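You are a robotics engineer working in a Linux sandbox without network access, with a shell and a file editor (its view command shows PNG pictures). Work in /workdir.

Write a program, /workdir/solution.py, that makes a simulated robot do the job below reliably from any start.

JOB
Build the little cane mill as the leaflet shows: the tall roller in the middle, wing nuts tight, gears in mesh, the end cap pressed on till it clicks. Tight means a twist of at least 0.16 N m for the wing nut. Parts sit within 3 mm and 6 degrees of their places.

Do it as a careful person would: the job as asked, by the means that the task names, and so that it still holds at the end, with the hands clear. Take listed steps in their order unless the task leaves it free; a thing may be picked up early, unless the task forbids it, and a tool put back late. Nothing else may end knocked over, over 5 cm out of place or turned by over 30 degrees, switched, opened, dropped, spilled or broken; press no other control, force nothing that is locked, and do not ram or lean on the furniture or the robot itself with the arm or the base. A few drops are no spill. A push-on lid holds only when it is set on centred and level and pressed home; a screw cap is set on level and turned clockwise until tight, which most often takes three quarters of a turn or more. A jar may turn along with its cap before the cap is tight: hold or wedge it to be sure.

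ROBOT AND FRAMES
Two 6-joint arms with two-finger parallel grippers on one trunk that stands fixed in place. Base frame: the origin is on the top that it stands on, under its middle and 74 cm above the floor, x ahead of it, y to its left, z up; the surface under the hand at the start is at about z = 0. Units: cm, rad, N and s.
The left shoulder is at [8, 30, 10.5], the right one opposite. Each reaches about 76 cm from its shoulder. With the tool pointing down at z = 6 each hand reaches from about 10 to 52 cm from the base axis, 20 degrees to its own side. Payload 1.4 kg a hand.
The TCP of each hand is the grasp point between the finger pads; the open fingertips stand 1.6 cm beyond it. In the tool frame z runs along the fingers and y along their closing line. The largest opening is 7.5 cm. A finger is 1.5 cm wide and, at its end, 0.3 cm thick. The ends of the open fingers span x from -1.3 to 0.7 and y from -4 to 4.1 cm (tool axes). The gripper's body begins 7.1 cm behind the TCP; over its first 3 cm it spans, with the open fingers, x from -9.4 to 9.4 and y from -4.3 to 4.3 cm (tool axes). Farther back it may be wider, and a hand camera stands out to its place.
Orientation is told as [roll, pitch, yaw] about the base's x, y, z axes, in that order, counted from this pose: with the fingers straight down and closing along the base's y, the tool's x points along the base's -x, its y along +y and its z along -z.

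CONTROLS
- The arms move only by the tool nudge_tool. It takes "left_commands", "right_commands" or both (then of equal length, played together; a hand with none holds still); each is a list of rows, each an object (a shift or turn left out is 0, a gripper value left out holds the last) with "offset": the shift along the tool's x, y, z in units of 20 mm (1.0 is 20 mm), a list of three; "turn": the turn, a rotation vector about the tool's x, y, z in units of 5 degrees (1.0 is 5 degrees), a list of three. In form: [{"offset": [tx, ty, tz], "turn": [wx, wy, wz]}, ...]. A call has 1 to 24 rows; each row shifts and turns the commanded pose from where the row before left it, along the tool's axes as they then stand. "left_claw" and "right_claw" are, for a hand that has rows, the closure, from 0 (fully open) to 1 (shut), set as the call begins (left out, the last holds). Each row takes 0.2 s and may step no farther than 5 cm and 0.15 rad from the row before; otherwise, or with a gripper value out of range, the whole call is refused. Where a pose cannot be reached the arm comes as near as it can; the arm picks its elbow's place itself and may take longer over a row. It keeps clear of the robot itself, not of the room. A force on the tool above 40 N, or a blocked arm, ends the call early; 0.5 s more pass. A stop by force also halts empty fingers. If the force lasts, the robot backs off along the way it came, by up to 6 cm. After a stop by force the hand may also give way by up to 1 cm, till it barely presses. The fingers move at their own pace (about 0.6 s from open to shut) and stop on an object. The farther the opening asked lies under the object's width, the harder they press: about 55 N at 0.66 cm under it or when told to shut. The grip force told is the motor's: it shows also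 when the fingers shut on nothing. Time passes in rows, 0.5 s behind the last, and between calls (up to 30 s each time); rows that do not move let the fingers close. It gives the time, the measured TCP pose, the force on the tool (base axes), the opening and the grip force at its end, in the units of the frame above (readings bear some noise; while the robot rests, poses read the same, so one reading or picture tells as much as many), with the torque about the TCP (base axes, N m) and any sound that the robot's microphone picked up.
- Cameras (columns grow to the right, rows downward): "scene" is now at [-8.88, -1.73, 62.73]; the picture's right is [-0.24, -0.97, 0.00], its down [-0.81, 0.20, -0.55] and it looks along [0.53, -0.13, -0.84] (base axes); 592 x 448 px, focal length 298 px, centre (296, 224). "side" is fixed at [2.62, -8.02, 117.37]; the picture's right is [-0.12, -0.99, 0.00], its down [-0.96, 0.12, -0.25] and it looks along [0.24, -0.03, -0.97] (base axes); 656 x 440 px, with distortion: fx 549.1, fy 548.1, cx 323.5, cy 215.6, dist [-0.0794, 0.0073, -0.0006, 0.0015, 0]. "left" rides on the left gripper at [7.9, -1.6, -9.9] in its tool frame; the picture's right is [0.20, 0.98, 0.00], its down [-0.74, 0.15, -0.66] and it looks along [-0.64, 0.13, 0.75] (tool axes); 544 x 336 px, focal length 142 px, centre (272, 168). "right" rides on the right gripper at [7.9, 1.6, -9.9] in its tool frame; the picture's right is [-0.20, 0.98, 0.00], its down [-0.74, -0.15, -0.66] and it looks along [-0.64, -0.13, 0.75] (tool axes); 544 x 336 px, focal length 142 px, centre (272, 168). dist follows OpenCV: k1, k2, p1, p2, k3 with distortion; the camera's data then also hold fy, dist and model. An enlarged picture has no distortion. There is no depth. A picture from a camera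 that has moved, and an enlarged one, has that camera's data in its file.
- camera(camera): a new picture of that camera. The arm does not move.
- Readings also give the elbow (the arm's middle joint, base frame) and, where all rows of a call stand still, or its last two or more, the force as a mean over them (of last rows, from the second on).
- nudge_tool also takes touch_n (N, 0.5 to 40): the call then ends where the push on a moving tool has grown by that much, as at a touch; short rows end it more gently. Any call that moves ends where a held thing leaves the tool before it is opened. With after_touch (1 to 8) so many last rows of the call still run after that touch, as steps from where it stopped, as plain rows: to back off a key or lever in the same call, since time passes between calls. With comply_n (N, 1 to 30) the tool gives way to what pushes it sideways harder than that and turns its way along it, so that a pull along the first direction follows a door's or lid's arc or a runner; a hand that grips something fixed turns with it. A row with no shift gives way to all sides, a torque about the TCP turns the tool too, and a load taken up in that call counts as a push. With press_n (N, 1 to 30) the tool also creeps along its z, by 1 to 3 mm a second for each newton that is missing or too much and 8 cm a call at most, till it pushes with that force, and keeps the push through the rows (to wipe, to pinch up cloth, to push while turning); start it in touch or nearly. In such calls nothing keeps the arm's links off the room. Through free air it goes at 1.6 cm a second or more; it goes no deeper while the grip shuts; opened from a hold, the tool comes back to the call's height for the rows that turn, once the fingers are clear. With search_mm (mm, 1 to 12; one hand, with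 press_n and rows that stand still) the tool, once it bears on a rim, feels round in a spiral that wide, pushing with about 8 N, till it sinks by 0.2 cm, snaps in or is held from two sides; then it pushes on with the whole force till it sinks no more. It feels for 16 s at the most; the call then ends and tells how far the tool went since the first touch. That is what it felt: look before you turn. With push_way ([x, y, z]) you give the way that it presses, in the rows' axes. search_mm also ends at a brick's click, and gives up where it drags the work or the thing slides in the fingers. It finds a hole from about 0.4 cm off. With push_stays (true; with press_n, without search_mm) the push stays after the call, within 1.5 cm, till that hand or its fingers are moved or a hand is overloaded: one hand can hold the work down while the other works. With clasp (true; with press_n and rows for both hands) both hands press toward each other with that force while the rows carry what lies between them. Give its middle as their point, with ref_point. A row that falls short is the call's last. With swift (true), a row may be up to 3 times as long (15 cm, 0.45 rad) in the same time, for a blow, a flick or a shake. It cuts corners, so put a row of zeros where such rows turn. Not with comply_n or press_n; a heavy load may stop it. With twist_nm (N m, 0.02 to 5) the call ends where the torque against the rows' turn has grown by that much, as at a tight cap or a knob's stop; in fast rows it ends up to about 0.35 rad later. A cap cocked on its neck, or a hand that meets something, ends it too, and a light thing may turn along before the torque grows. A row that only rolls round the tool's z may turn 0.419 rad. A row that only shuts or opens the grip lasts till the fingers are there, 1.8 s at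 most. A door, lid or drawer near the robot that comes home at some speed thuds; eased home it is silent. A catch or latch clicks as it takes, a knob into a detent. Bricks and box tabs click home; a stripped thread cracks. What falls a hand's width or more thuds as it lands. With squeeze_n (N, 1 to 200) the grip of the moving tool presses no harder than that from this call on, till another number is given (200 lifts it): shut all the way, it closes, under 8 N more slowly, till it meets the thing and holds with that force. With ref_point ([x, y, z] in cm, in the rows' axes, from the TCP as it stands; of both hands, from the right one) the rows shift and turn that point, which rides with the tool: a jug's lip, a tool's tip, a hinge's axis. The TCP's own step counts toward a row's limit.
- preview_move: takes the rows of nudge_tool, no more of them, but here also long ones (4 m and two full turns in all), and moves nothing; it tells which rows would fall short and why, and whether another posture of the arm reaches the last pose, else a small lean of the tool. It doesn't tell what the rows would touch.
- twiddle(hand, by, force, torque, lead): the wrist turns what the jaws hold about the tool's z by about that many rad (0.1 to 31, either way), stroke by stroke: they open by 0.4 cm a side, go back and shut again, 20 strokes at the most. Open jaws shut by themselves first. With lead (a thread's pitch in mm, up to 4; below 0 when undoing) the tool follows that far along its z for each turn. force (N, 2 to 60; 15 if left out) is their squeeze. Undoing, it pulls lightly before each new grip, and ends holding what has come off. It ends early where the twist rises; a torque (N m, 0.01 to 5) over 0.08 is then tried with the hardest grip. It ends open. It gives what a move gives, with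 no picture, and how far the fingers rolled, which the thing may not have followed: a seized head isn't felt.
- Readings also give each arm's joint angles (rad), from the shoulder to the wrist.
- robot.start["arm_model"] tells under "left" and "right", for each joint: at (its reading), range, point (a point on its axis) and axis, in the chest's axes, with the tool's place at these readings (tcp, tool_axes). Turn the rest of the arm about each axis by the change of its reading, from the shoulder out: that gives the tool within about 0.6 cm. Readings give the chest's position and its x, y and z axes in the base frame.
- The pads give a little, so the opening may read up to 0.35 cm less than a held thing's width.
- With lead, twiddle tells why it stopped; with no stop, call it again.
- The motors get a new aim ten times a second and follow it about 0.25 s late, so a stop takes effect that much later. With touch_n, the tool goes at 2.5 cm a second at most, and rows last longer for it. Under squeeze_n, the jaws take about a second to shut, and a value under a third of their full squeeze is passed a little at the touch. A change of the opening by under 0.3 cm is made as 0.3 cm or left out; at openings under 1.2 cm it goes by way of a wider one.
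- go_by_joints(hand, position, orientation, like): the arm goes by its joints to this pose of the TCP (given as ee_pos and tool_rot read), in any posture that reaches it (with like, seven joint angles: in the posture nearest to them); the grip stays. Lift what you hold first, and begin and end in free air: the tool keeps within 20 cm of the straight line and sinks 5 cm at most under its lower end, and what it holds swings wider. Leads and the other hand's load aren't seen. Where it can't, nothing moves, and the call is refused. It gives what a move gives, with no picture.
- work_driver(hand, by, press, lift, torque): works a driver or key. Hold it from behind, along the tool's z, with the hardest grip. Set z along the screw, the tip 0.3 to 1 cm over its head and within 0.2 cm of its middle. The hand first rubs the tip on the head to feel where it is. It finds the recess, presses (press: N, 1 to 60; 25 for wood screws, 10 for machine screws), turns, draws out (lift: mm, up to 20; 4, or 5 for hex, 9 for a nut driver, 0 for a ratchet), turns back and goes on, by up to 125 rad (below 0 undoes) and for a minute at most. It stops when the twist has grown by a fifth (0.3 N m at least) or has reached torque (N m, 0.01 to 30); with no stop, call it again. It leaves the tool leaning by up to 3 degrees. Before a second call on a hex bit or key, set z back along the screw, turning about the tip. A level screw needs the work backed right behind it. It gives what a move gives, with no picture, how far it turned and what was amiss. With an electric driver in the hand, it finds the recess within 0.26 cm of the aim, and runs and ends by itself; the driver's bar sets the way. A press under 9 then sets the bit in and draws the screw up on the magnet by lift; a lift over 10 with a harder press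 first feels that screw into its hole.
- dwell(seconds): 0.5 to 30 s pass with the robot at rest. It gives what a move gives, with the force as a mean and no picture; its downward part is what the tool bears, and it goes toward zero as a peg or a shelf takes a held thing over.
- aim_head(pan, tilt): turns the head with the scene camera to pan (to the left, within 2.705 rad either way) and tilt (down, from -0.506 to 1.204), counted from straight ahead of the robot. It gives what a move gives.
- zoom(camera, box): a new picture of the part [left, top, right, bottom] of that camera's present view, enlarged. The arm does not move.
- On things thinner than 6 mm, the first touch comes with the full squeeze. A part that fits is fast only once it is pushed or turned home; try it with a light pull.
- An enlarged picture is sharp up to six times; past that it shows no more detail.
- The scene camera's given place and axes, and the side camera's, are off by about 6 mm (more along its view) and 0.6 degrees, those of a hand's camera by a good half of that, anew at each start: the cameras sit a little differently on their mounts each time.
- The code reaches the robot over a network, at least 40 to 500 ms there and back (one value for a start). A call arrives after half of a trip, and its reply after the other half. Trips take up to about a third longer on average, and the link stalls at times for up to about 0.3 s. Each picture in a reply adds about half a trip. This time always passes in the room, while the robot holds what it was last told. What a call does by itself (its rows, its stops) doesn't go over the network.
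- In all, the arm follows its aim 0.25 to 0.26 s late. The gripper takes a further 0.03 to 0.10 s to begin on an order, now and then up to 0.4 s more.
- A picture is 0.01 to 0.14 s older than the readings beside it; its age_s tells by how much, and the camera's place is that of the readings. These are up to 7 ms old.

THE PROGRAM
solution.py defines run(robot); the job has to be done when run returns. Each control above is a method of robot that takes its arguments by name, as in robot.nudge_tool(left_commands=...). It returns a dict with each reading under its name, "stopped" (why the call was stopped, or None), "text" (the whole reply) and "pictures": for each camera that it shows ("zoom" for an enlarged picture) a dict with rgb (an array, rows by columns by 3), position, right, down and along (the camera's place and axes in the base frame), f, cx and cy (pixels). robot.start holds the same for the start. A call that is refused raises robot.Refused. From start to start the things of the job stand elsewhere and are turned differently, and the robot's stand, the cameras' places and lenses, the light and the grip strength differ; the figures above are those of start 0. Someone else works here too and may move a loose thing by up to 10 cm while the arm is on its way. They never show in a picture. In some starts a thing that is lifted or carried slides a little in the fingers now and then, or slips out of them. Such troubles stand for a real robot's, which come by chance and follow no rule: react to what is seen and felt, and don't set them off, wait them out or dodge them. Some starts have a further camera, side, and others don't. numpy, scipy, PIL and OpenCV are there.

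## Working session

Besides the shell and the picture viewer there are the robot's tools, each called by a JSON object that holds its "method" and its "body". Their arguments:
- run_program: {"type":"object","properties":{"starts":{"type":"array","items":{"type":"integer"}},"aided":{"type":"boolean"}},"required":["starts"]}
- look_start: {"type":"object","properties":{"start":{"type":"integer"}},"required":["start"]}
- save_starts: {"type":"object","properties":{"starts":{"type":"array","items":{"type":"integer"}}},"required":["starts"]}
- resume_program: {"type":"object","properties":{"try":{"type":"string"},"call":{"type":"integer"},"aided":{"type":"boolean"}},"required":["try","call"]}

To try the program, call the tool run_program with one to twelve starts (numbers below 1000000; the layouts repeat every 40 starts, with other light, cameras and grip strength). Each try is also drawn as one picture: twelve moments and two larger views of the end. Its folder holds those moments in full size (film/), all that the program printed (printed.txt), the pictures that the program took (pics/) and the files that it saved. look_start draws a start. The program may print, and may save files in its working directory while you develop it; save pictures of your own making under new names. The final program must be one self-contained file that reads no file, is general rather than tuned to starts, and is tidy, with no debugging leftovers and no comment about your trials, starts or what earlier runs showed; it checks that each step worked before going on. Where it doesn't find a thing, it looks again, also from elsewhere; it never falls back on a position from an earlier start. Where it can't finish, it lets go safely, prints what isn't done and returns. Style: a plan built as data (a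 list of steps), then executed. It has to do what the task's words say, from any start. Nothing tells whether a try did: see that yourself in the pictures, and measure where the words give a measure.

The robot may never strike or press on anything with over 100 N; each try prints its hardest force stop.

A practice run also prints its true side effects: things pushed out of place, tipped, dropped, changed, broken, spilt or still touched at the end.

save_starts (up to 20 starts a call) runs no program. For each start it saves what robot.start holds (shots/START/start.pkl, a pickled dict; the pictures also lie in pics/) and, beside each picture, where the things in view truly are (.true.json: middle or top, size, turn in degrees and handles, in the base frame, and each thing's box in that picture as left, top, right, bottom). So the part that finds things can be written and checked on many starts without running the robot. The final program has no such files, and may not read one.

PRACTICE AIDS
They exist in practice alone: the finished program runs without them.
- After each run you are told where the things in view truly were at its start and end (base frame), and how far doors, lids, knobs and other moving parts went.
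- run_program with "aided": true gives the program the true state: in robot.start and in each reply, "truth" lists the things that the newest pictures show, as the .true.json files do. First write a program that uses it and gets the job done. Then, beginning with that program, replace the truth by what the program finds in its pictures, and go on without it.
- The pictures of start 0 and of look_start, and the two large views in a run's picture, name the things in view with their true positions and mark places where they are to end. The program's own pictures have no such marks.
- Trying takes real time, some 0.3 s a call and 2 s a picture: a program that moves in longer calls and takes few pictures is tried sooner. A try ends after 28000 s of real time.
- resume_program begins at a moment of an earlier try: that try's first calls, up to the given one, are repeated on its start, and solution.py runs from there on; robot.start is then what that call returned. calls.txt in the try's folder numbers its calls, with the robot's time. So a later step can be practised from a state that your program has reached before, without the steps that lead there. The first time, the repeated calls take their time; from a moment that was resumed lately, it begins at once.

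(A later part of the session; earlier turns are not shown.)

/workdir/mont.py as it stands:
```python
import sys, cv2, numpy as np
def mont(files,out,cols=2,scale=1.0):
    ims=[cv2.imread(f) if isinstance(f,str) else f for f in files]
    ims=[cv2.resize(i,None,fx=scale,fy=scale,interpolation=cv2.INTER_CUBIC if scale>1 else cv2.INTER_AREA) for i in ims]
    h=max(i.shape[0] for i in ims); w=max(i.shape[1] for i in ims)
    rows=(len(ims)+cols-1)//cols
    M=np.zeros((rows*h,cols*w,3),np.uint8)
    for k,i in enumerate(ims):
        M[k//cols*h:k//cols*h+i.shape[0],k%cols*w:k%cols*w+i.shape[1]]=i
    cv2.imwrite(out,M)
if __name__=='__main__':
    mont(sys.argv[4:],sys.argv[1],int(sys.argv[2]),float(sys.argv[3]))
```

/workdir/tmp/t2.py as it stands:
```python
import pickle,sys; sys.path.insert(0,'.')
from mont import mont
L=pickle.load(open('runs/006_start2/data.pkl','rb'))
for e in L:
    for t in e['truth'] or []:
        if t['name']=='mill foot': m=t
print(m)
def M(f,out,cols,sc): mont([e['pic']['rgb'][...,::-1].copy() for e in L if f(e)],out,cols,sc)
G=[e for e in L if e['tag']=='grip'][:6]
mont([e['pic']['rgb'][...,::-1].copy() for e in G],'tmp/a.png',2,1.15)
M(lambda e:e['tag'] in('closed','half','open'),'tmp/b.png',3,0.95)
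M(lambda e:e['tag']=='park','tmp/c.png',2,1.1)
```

View /workdir/tmp/a.png

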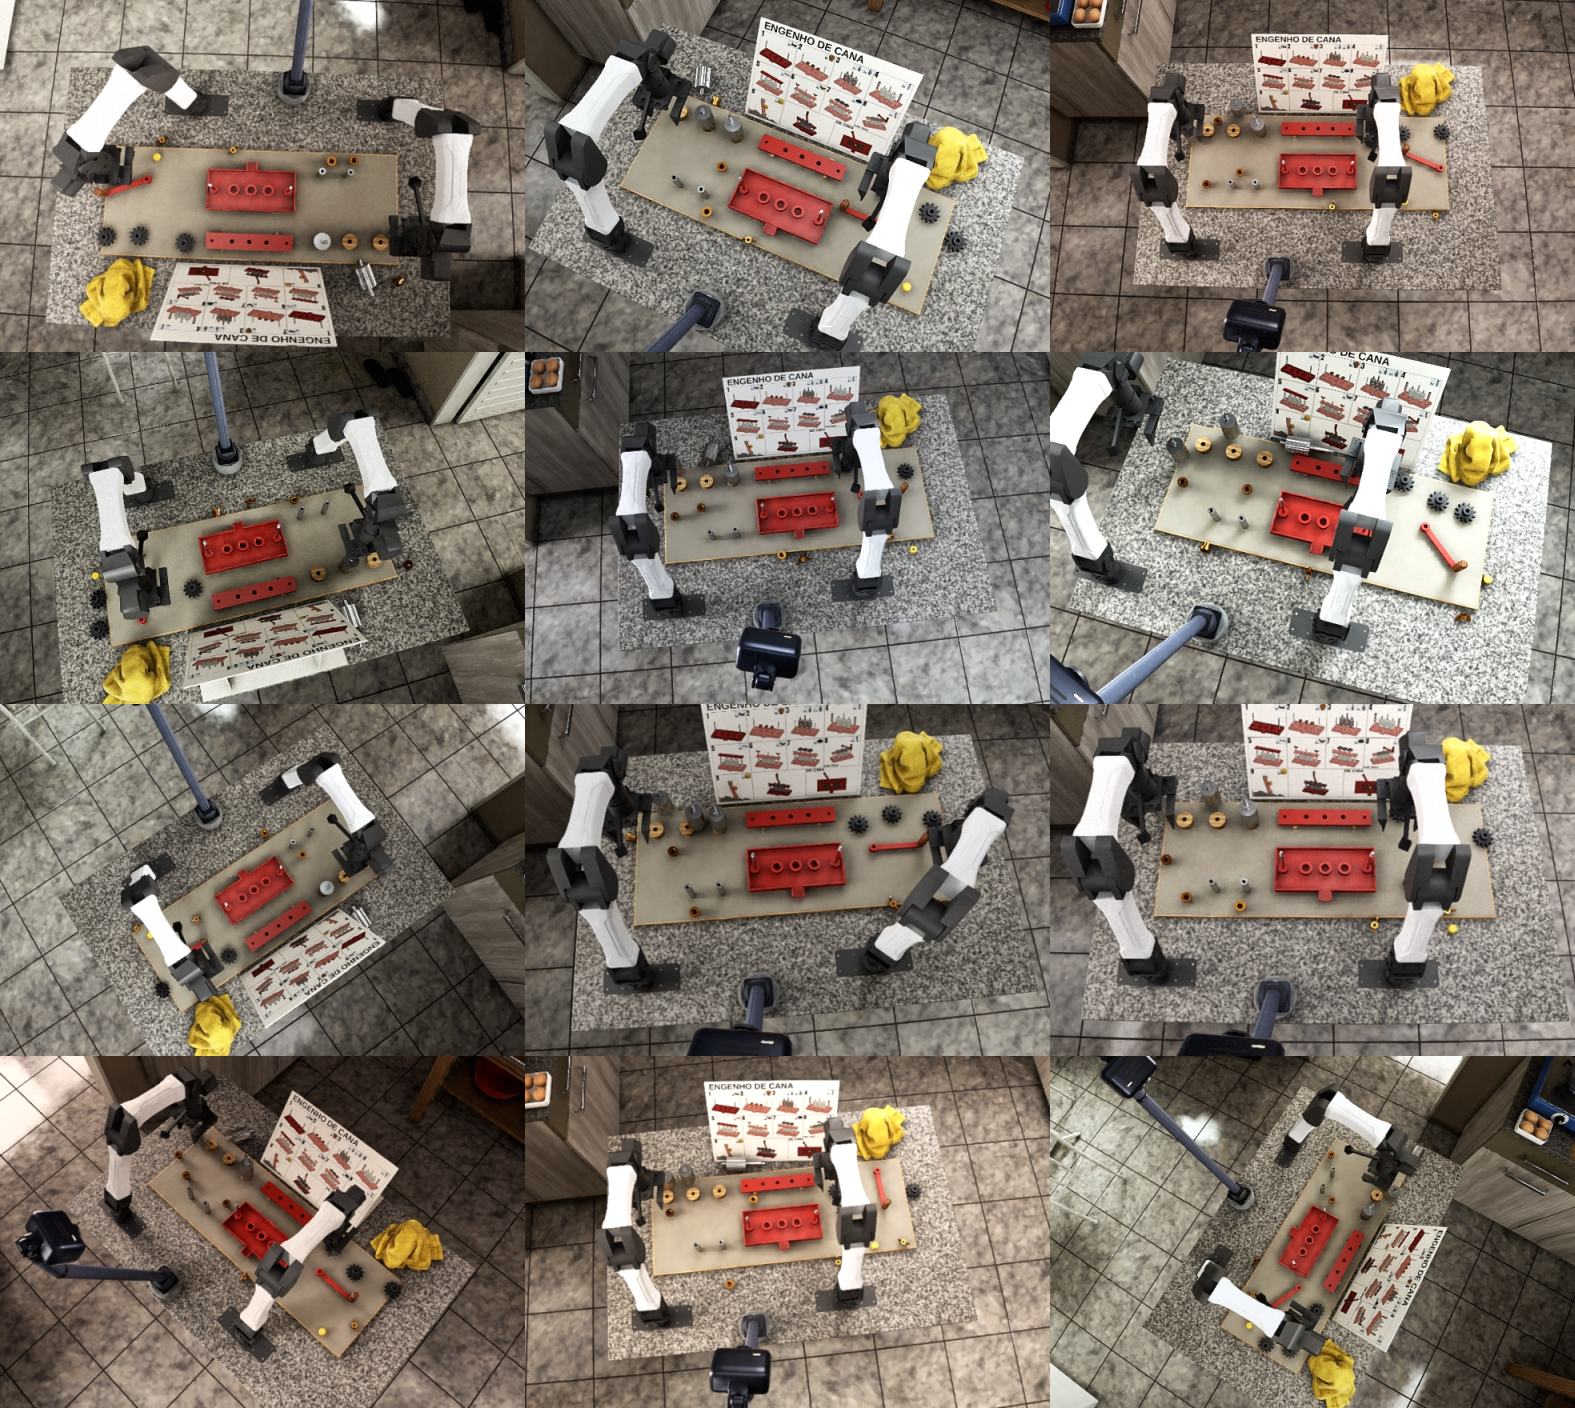

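View /workdir/tmp/b.png

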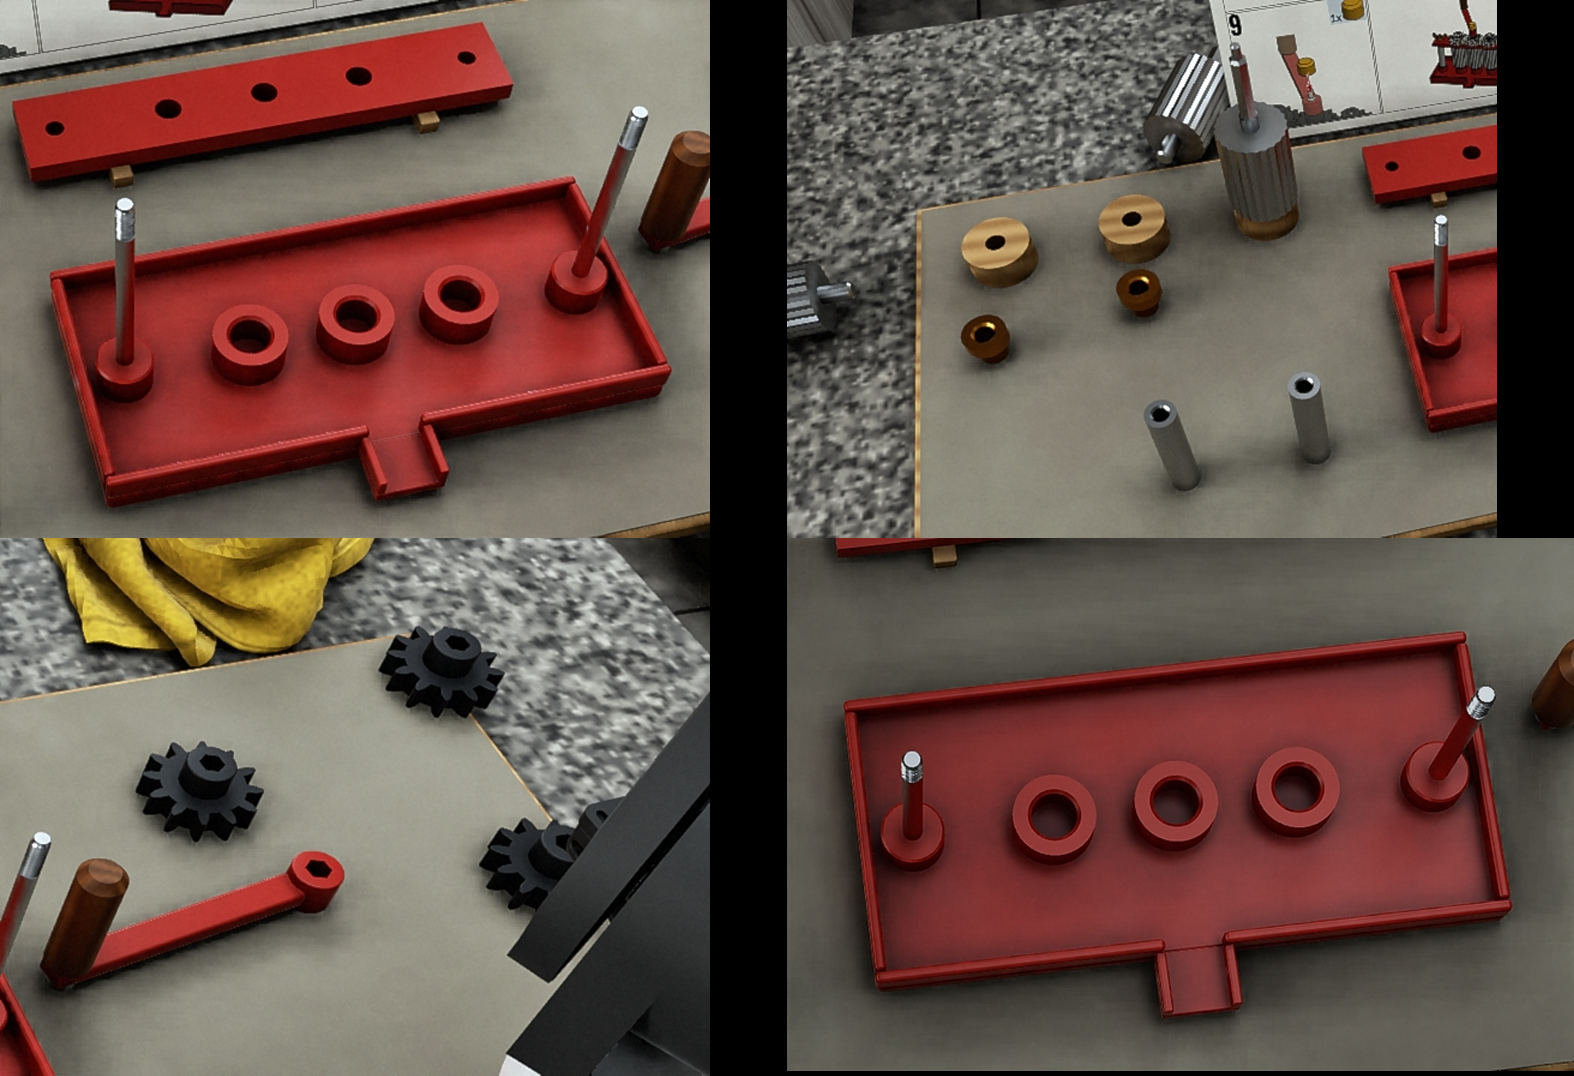

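View /workdir/tmp/c.png

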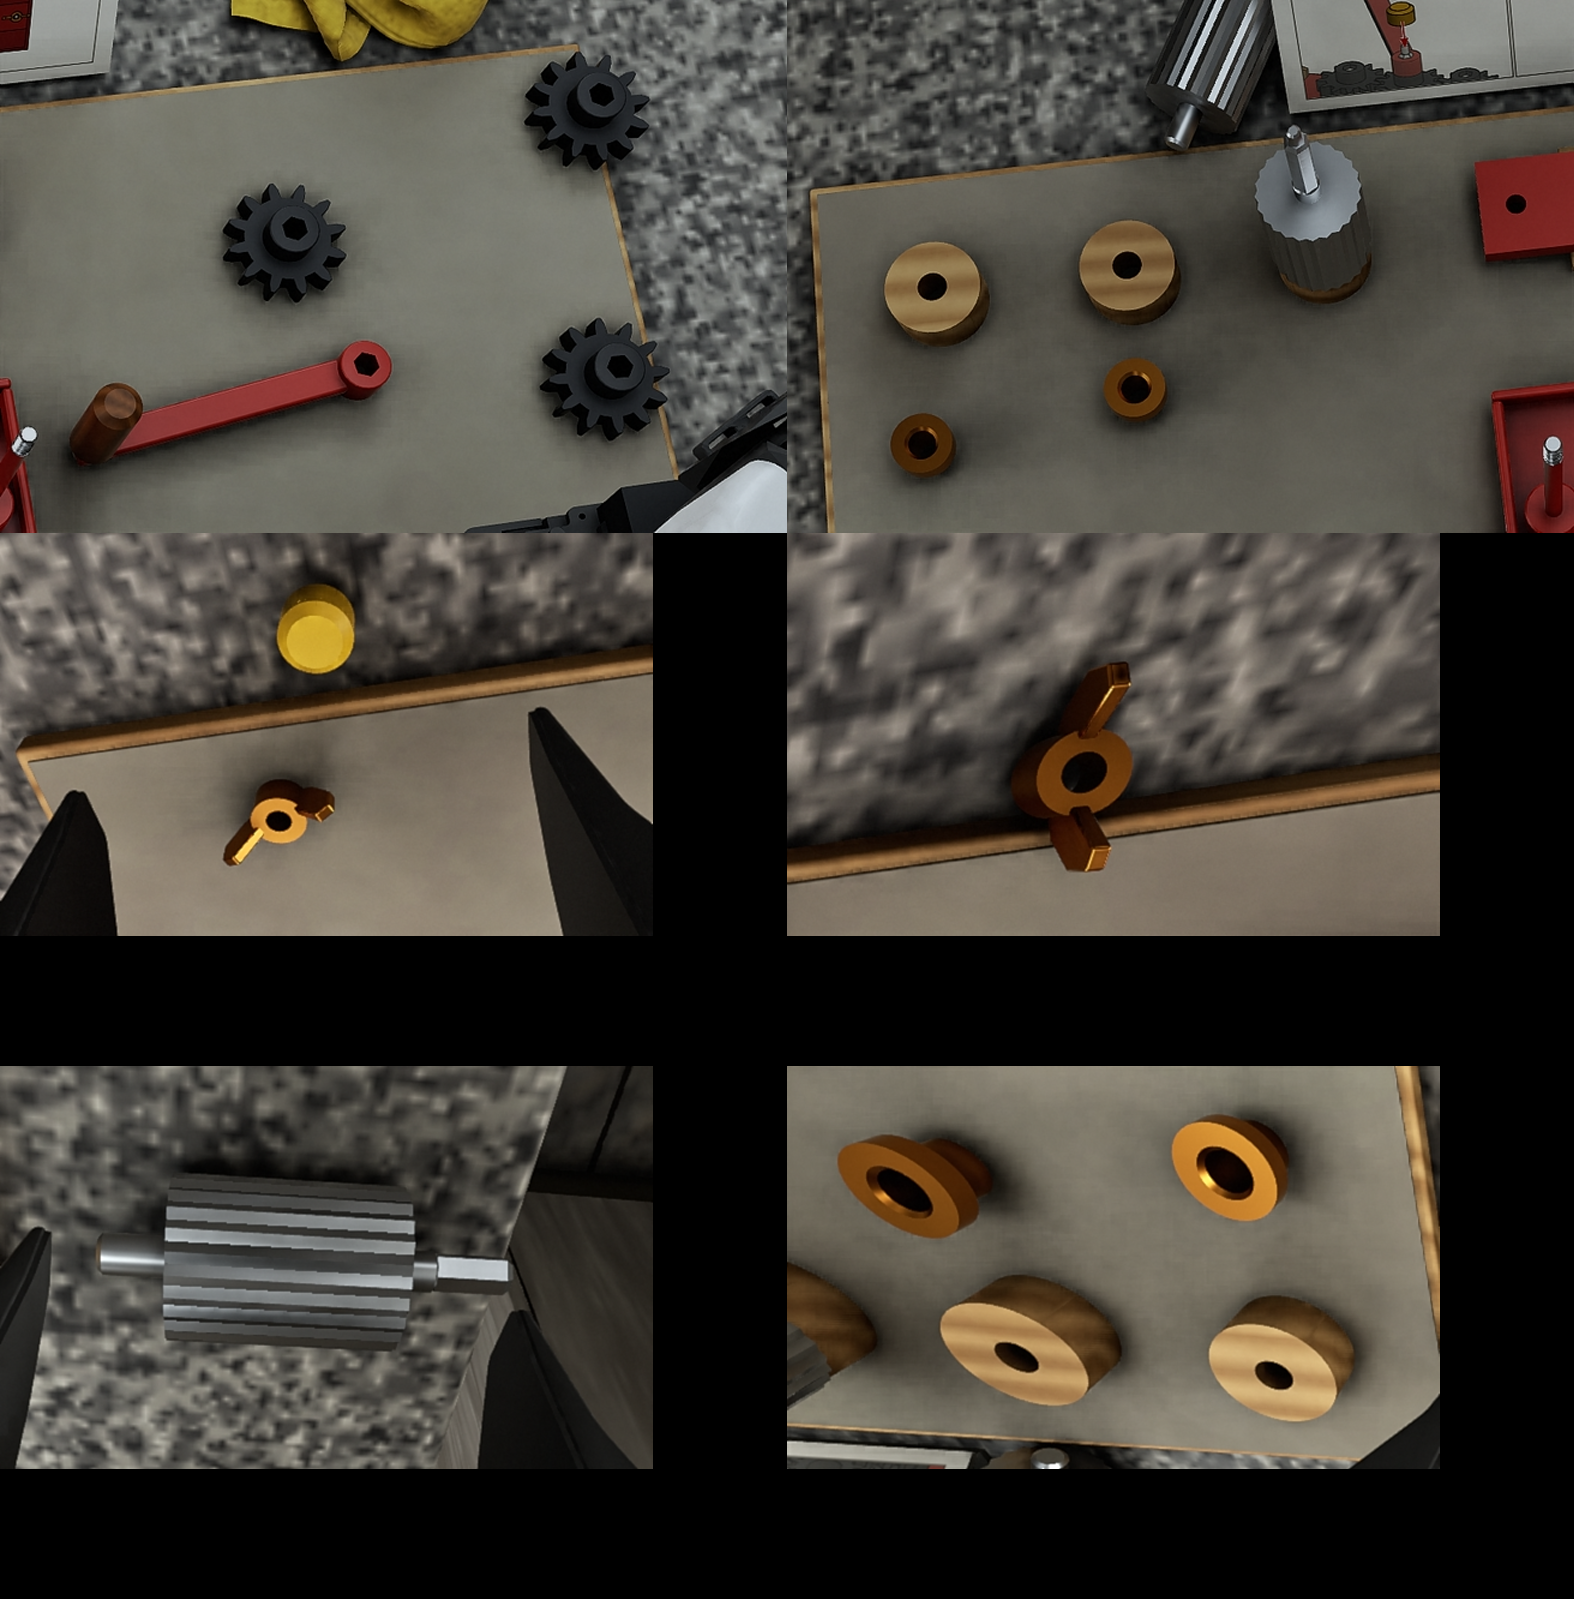

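```bash
cd /workdir; grep -ho '{"name": "mill foot"[^}]*}' shots/*/pics/*.true.json | head -3; sed -i '/^print(m)/d' tmp/t2.py; rm tmp/?.png; python3 tmp/t2.py; ls tmp
```

```text
{"name": "mill foot", "centre": [31.2, -12.0, 7.7], "size": [26.0, 14.5, 12.9], "yaw": -90.0, "tilt": 0, "foot_top_z": [1.2, 14.1], "box": [0, 37, 26, 74]}
{"name": "mill foot", "centre": [31.2, -12.0, 7.7], "size": [26.0, 14.5, 12.9], "yaw": -90.0, "tilt": 0, "foot_top_z": [1.2, 14.1], "box": [291, 0, 544, 103]}
{"name": "mill foot", "centre": [31.2, -12.0, 7.7], "size": [26.0, 14.5, 12.9], "yaw": -90.0, "tilt": 0, "foot_top_z": [1.2, 14.1], "box": [242, 199, 338, 265]}
a.png
b.png
c.png
t1.py
t2.py
```

View /workdir/tmp/a.png

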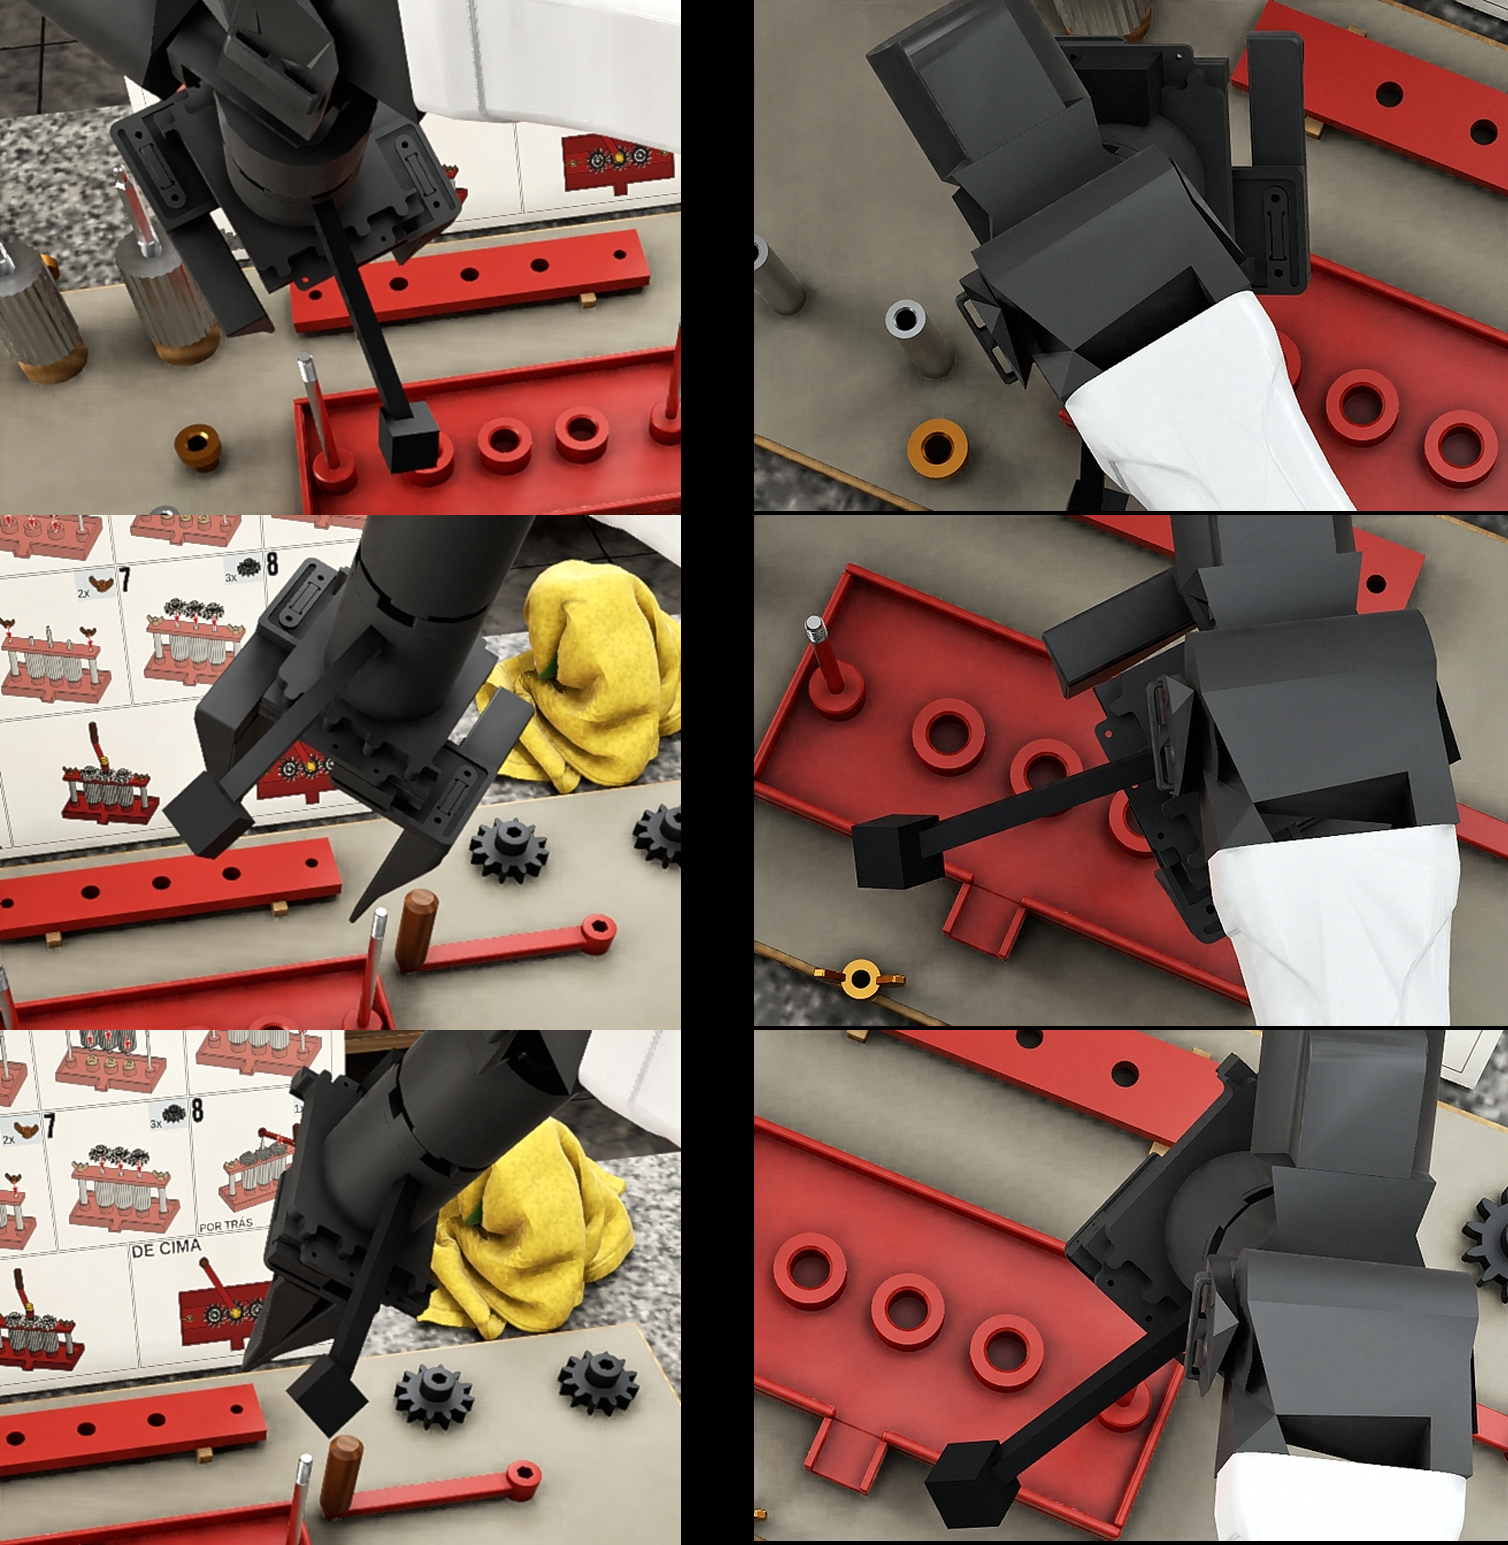

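View /workdir/tmp/b.png

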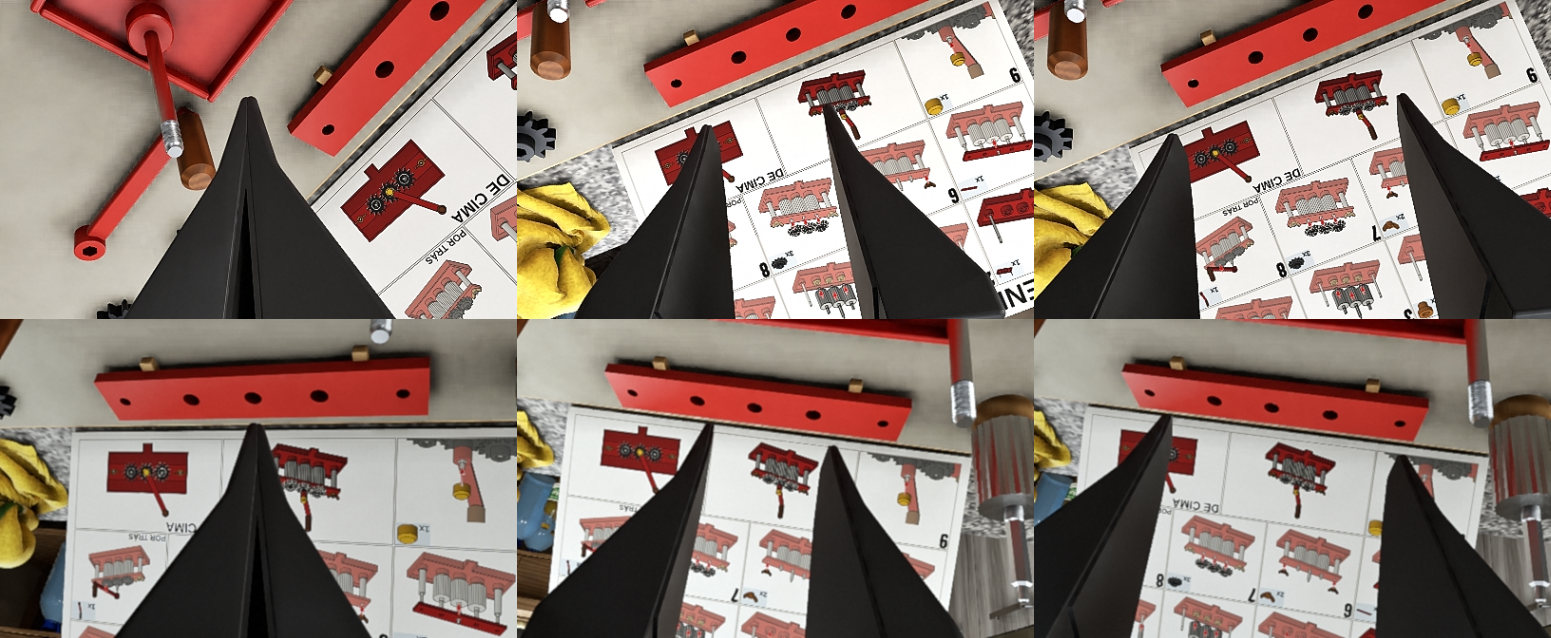

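```bash
cd /workdir
cat > tmp/t2.py <<'E'
import pickle,sys; sys.path.insert(0,'.')
from mont import mont
L=pickle.load(open('runs/006_start2/data.pkl','rb'))
G=[e for e in L if e['tag']=='calz']
mont([e['pic']['rgb'][...,::-1].copy() for e in G[:4]],'tmp/a.png',2,1.3)
E
python3 tmp/t2.py
```

```text
(no output)
```

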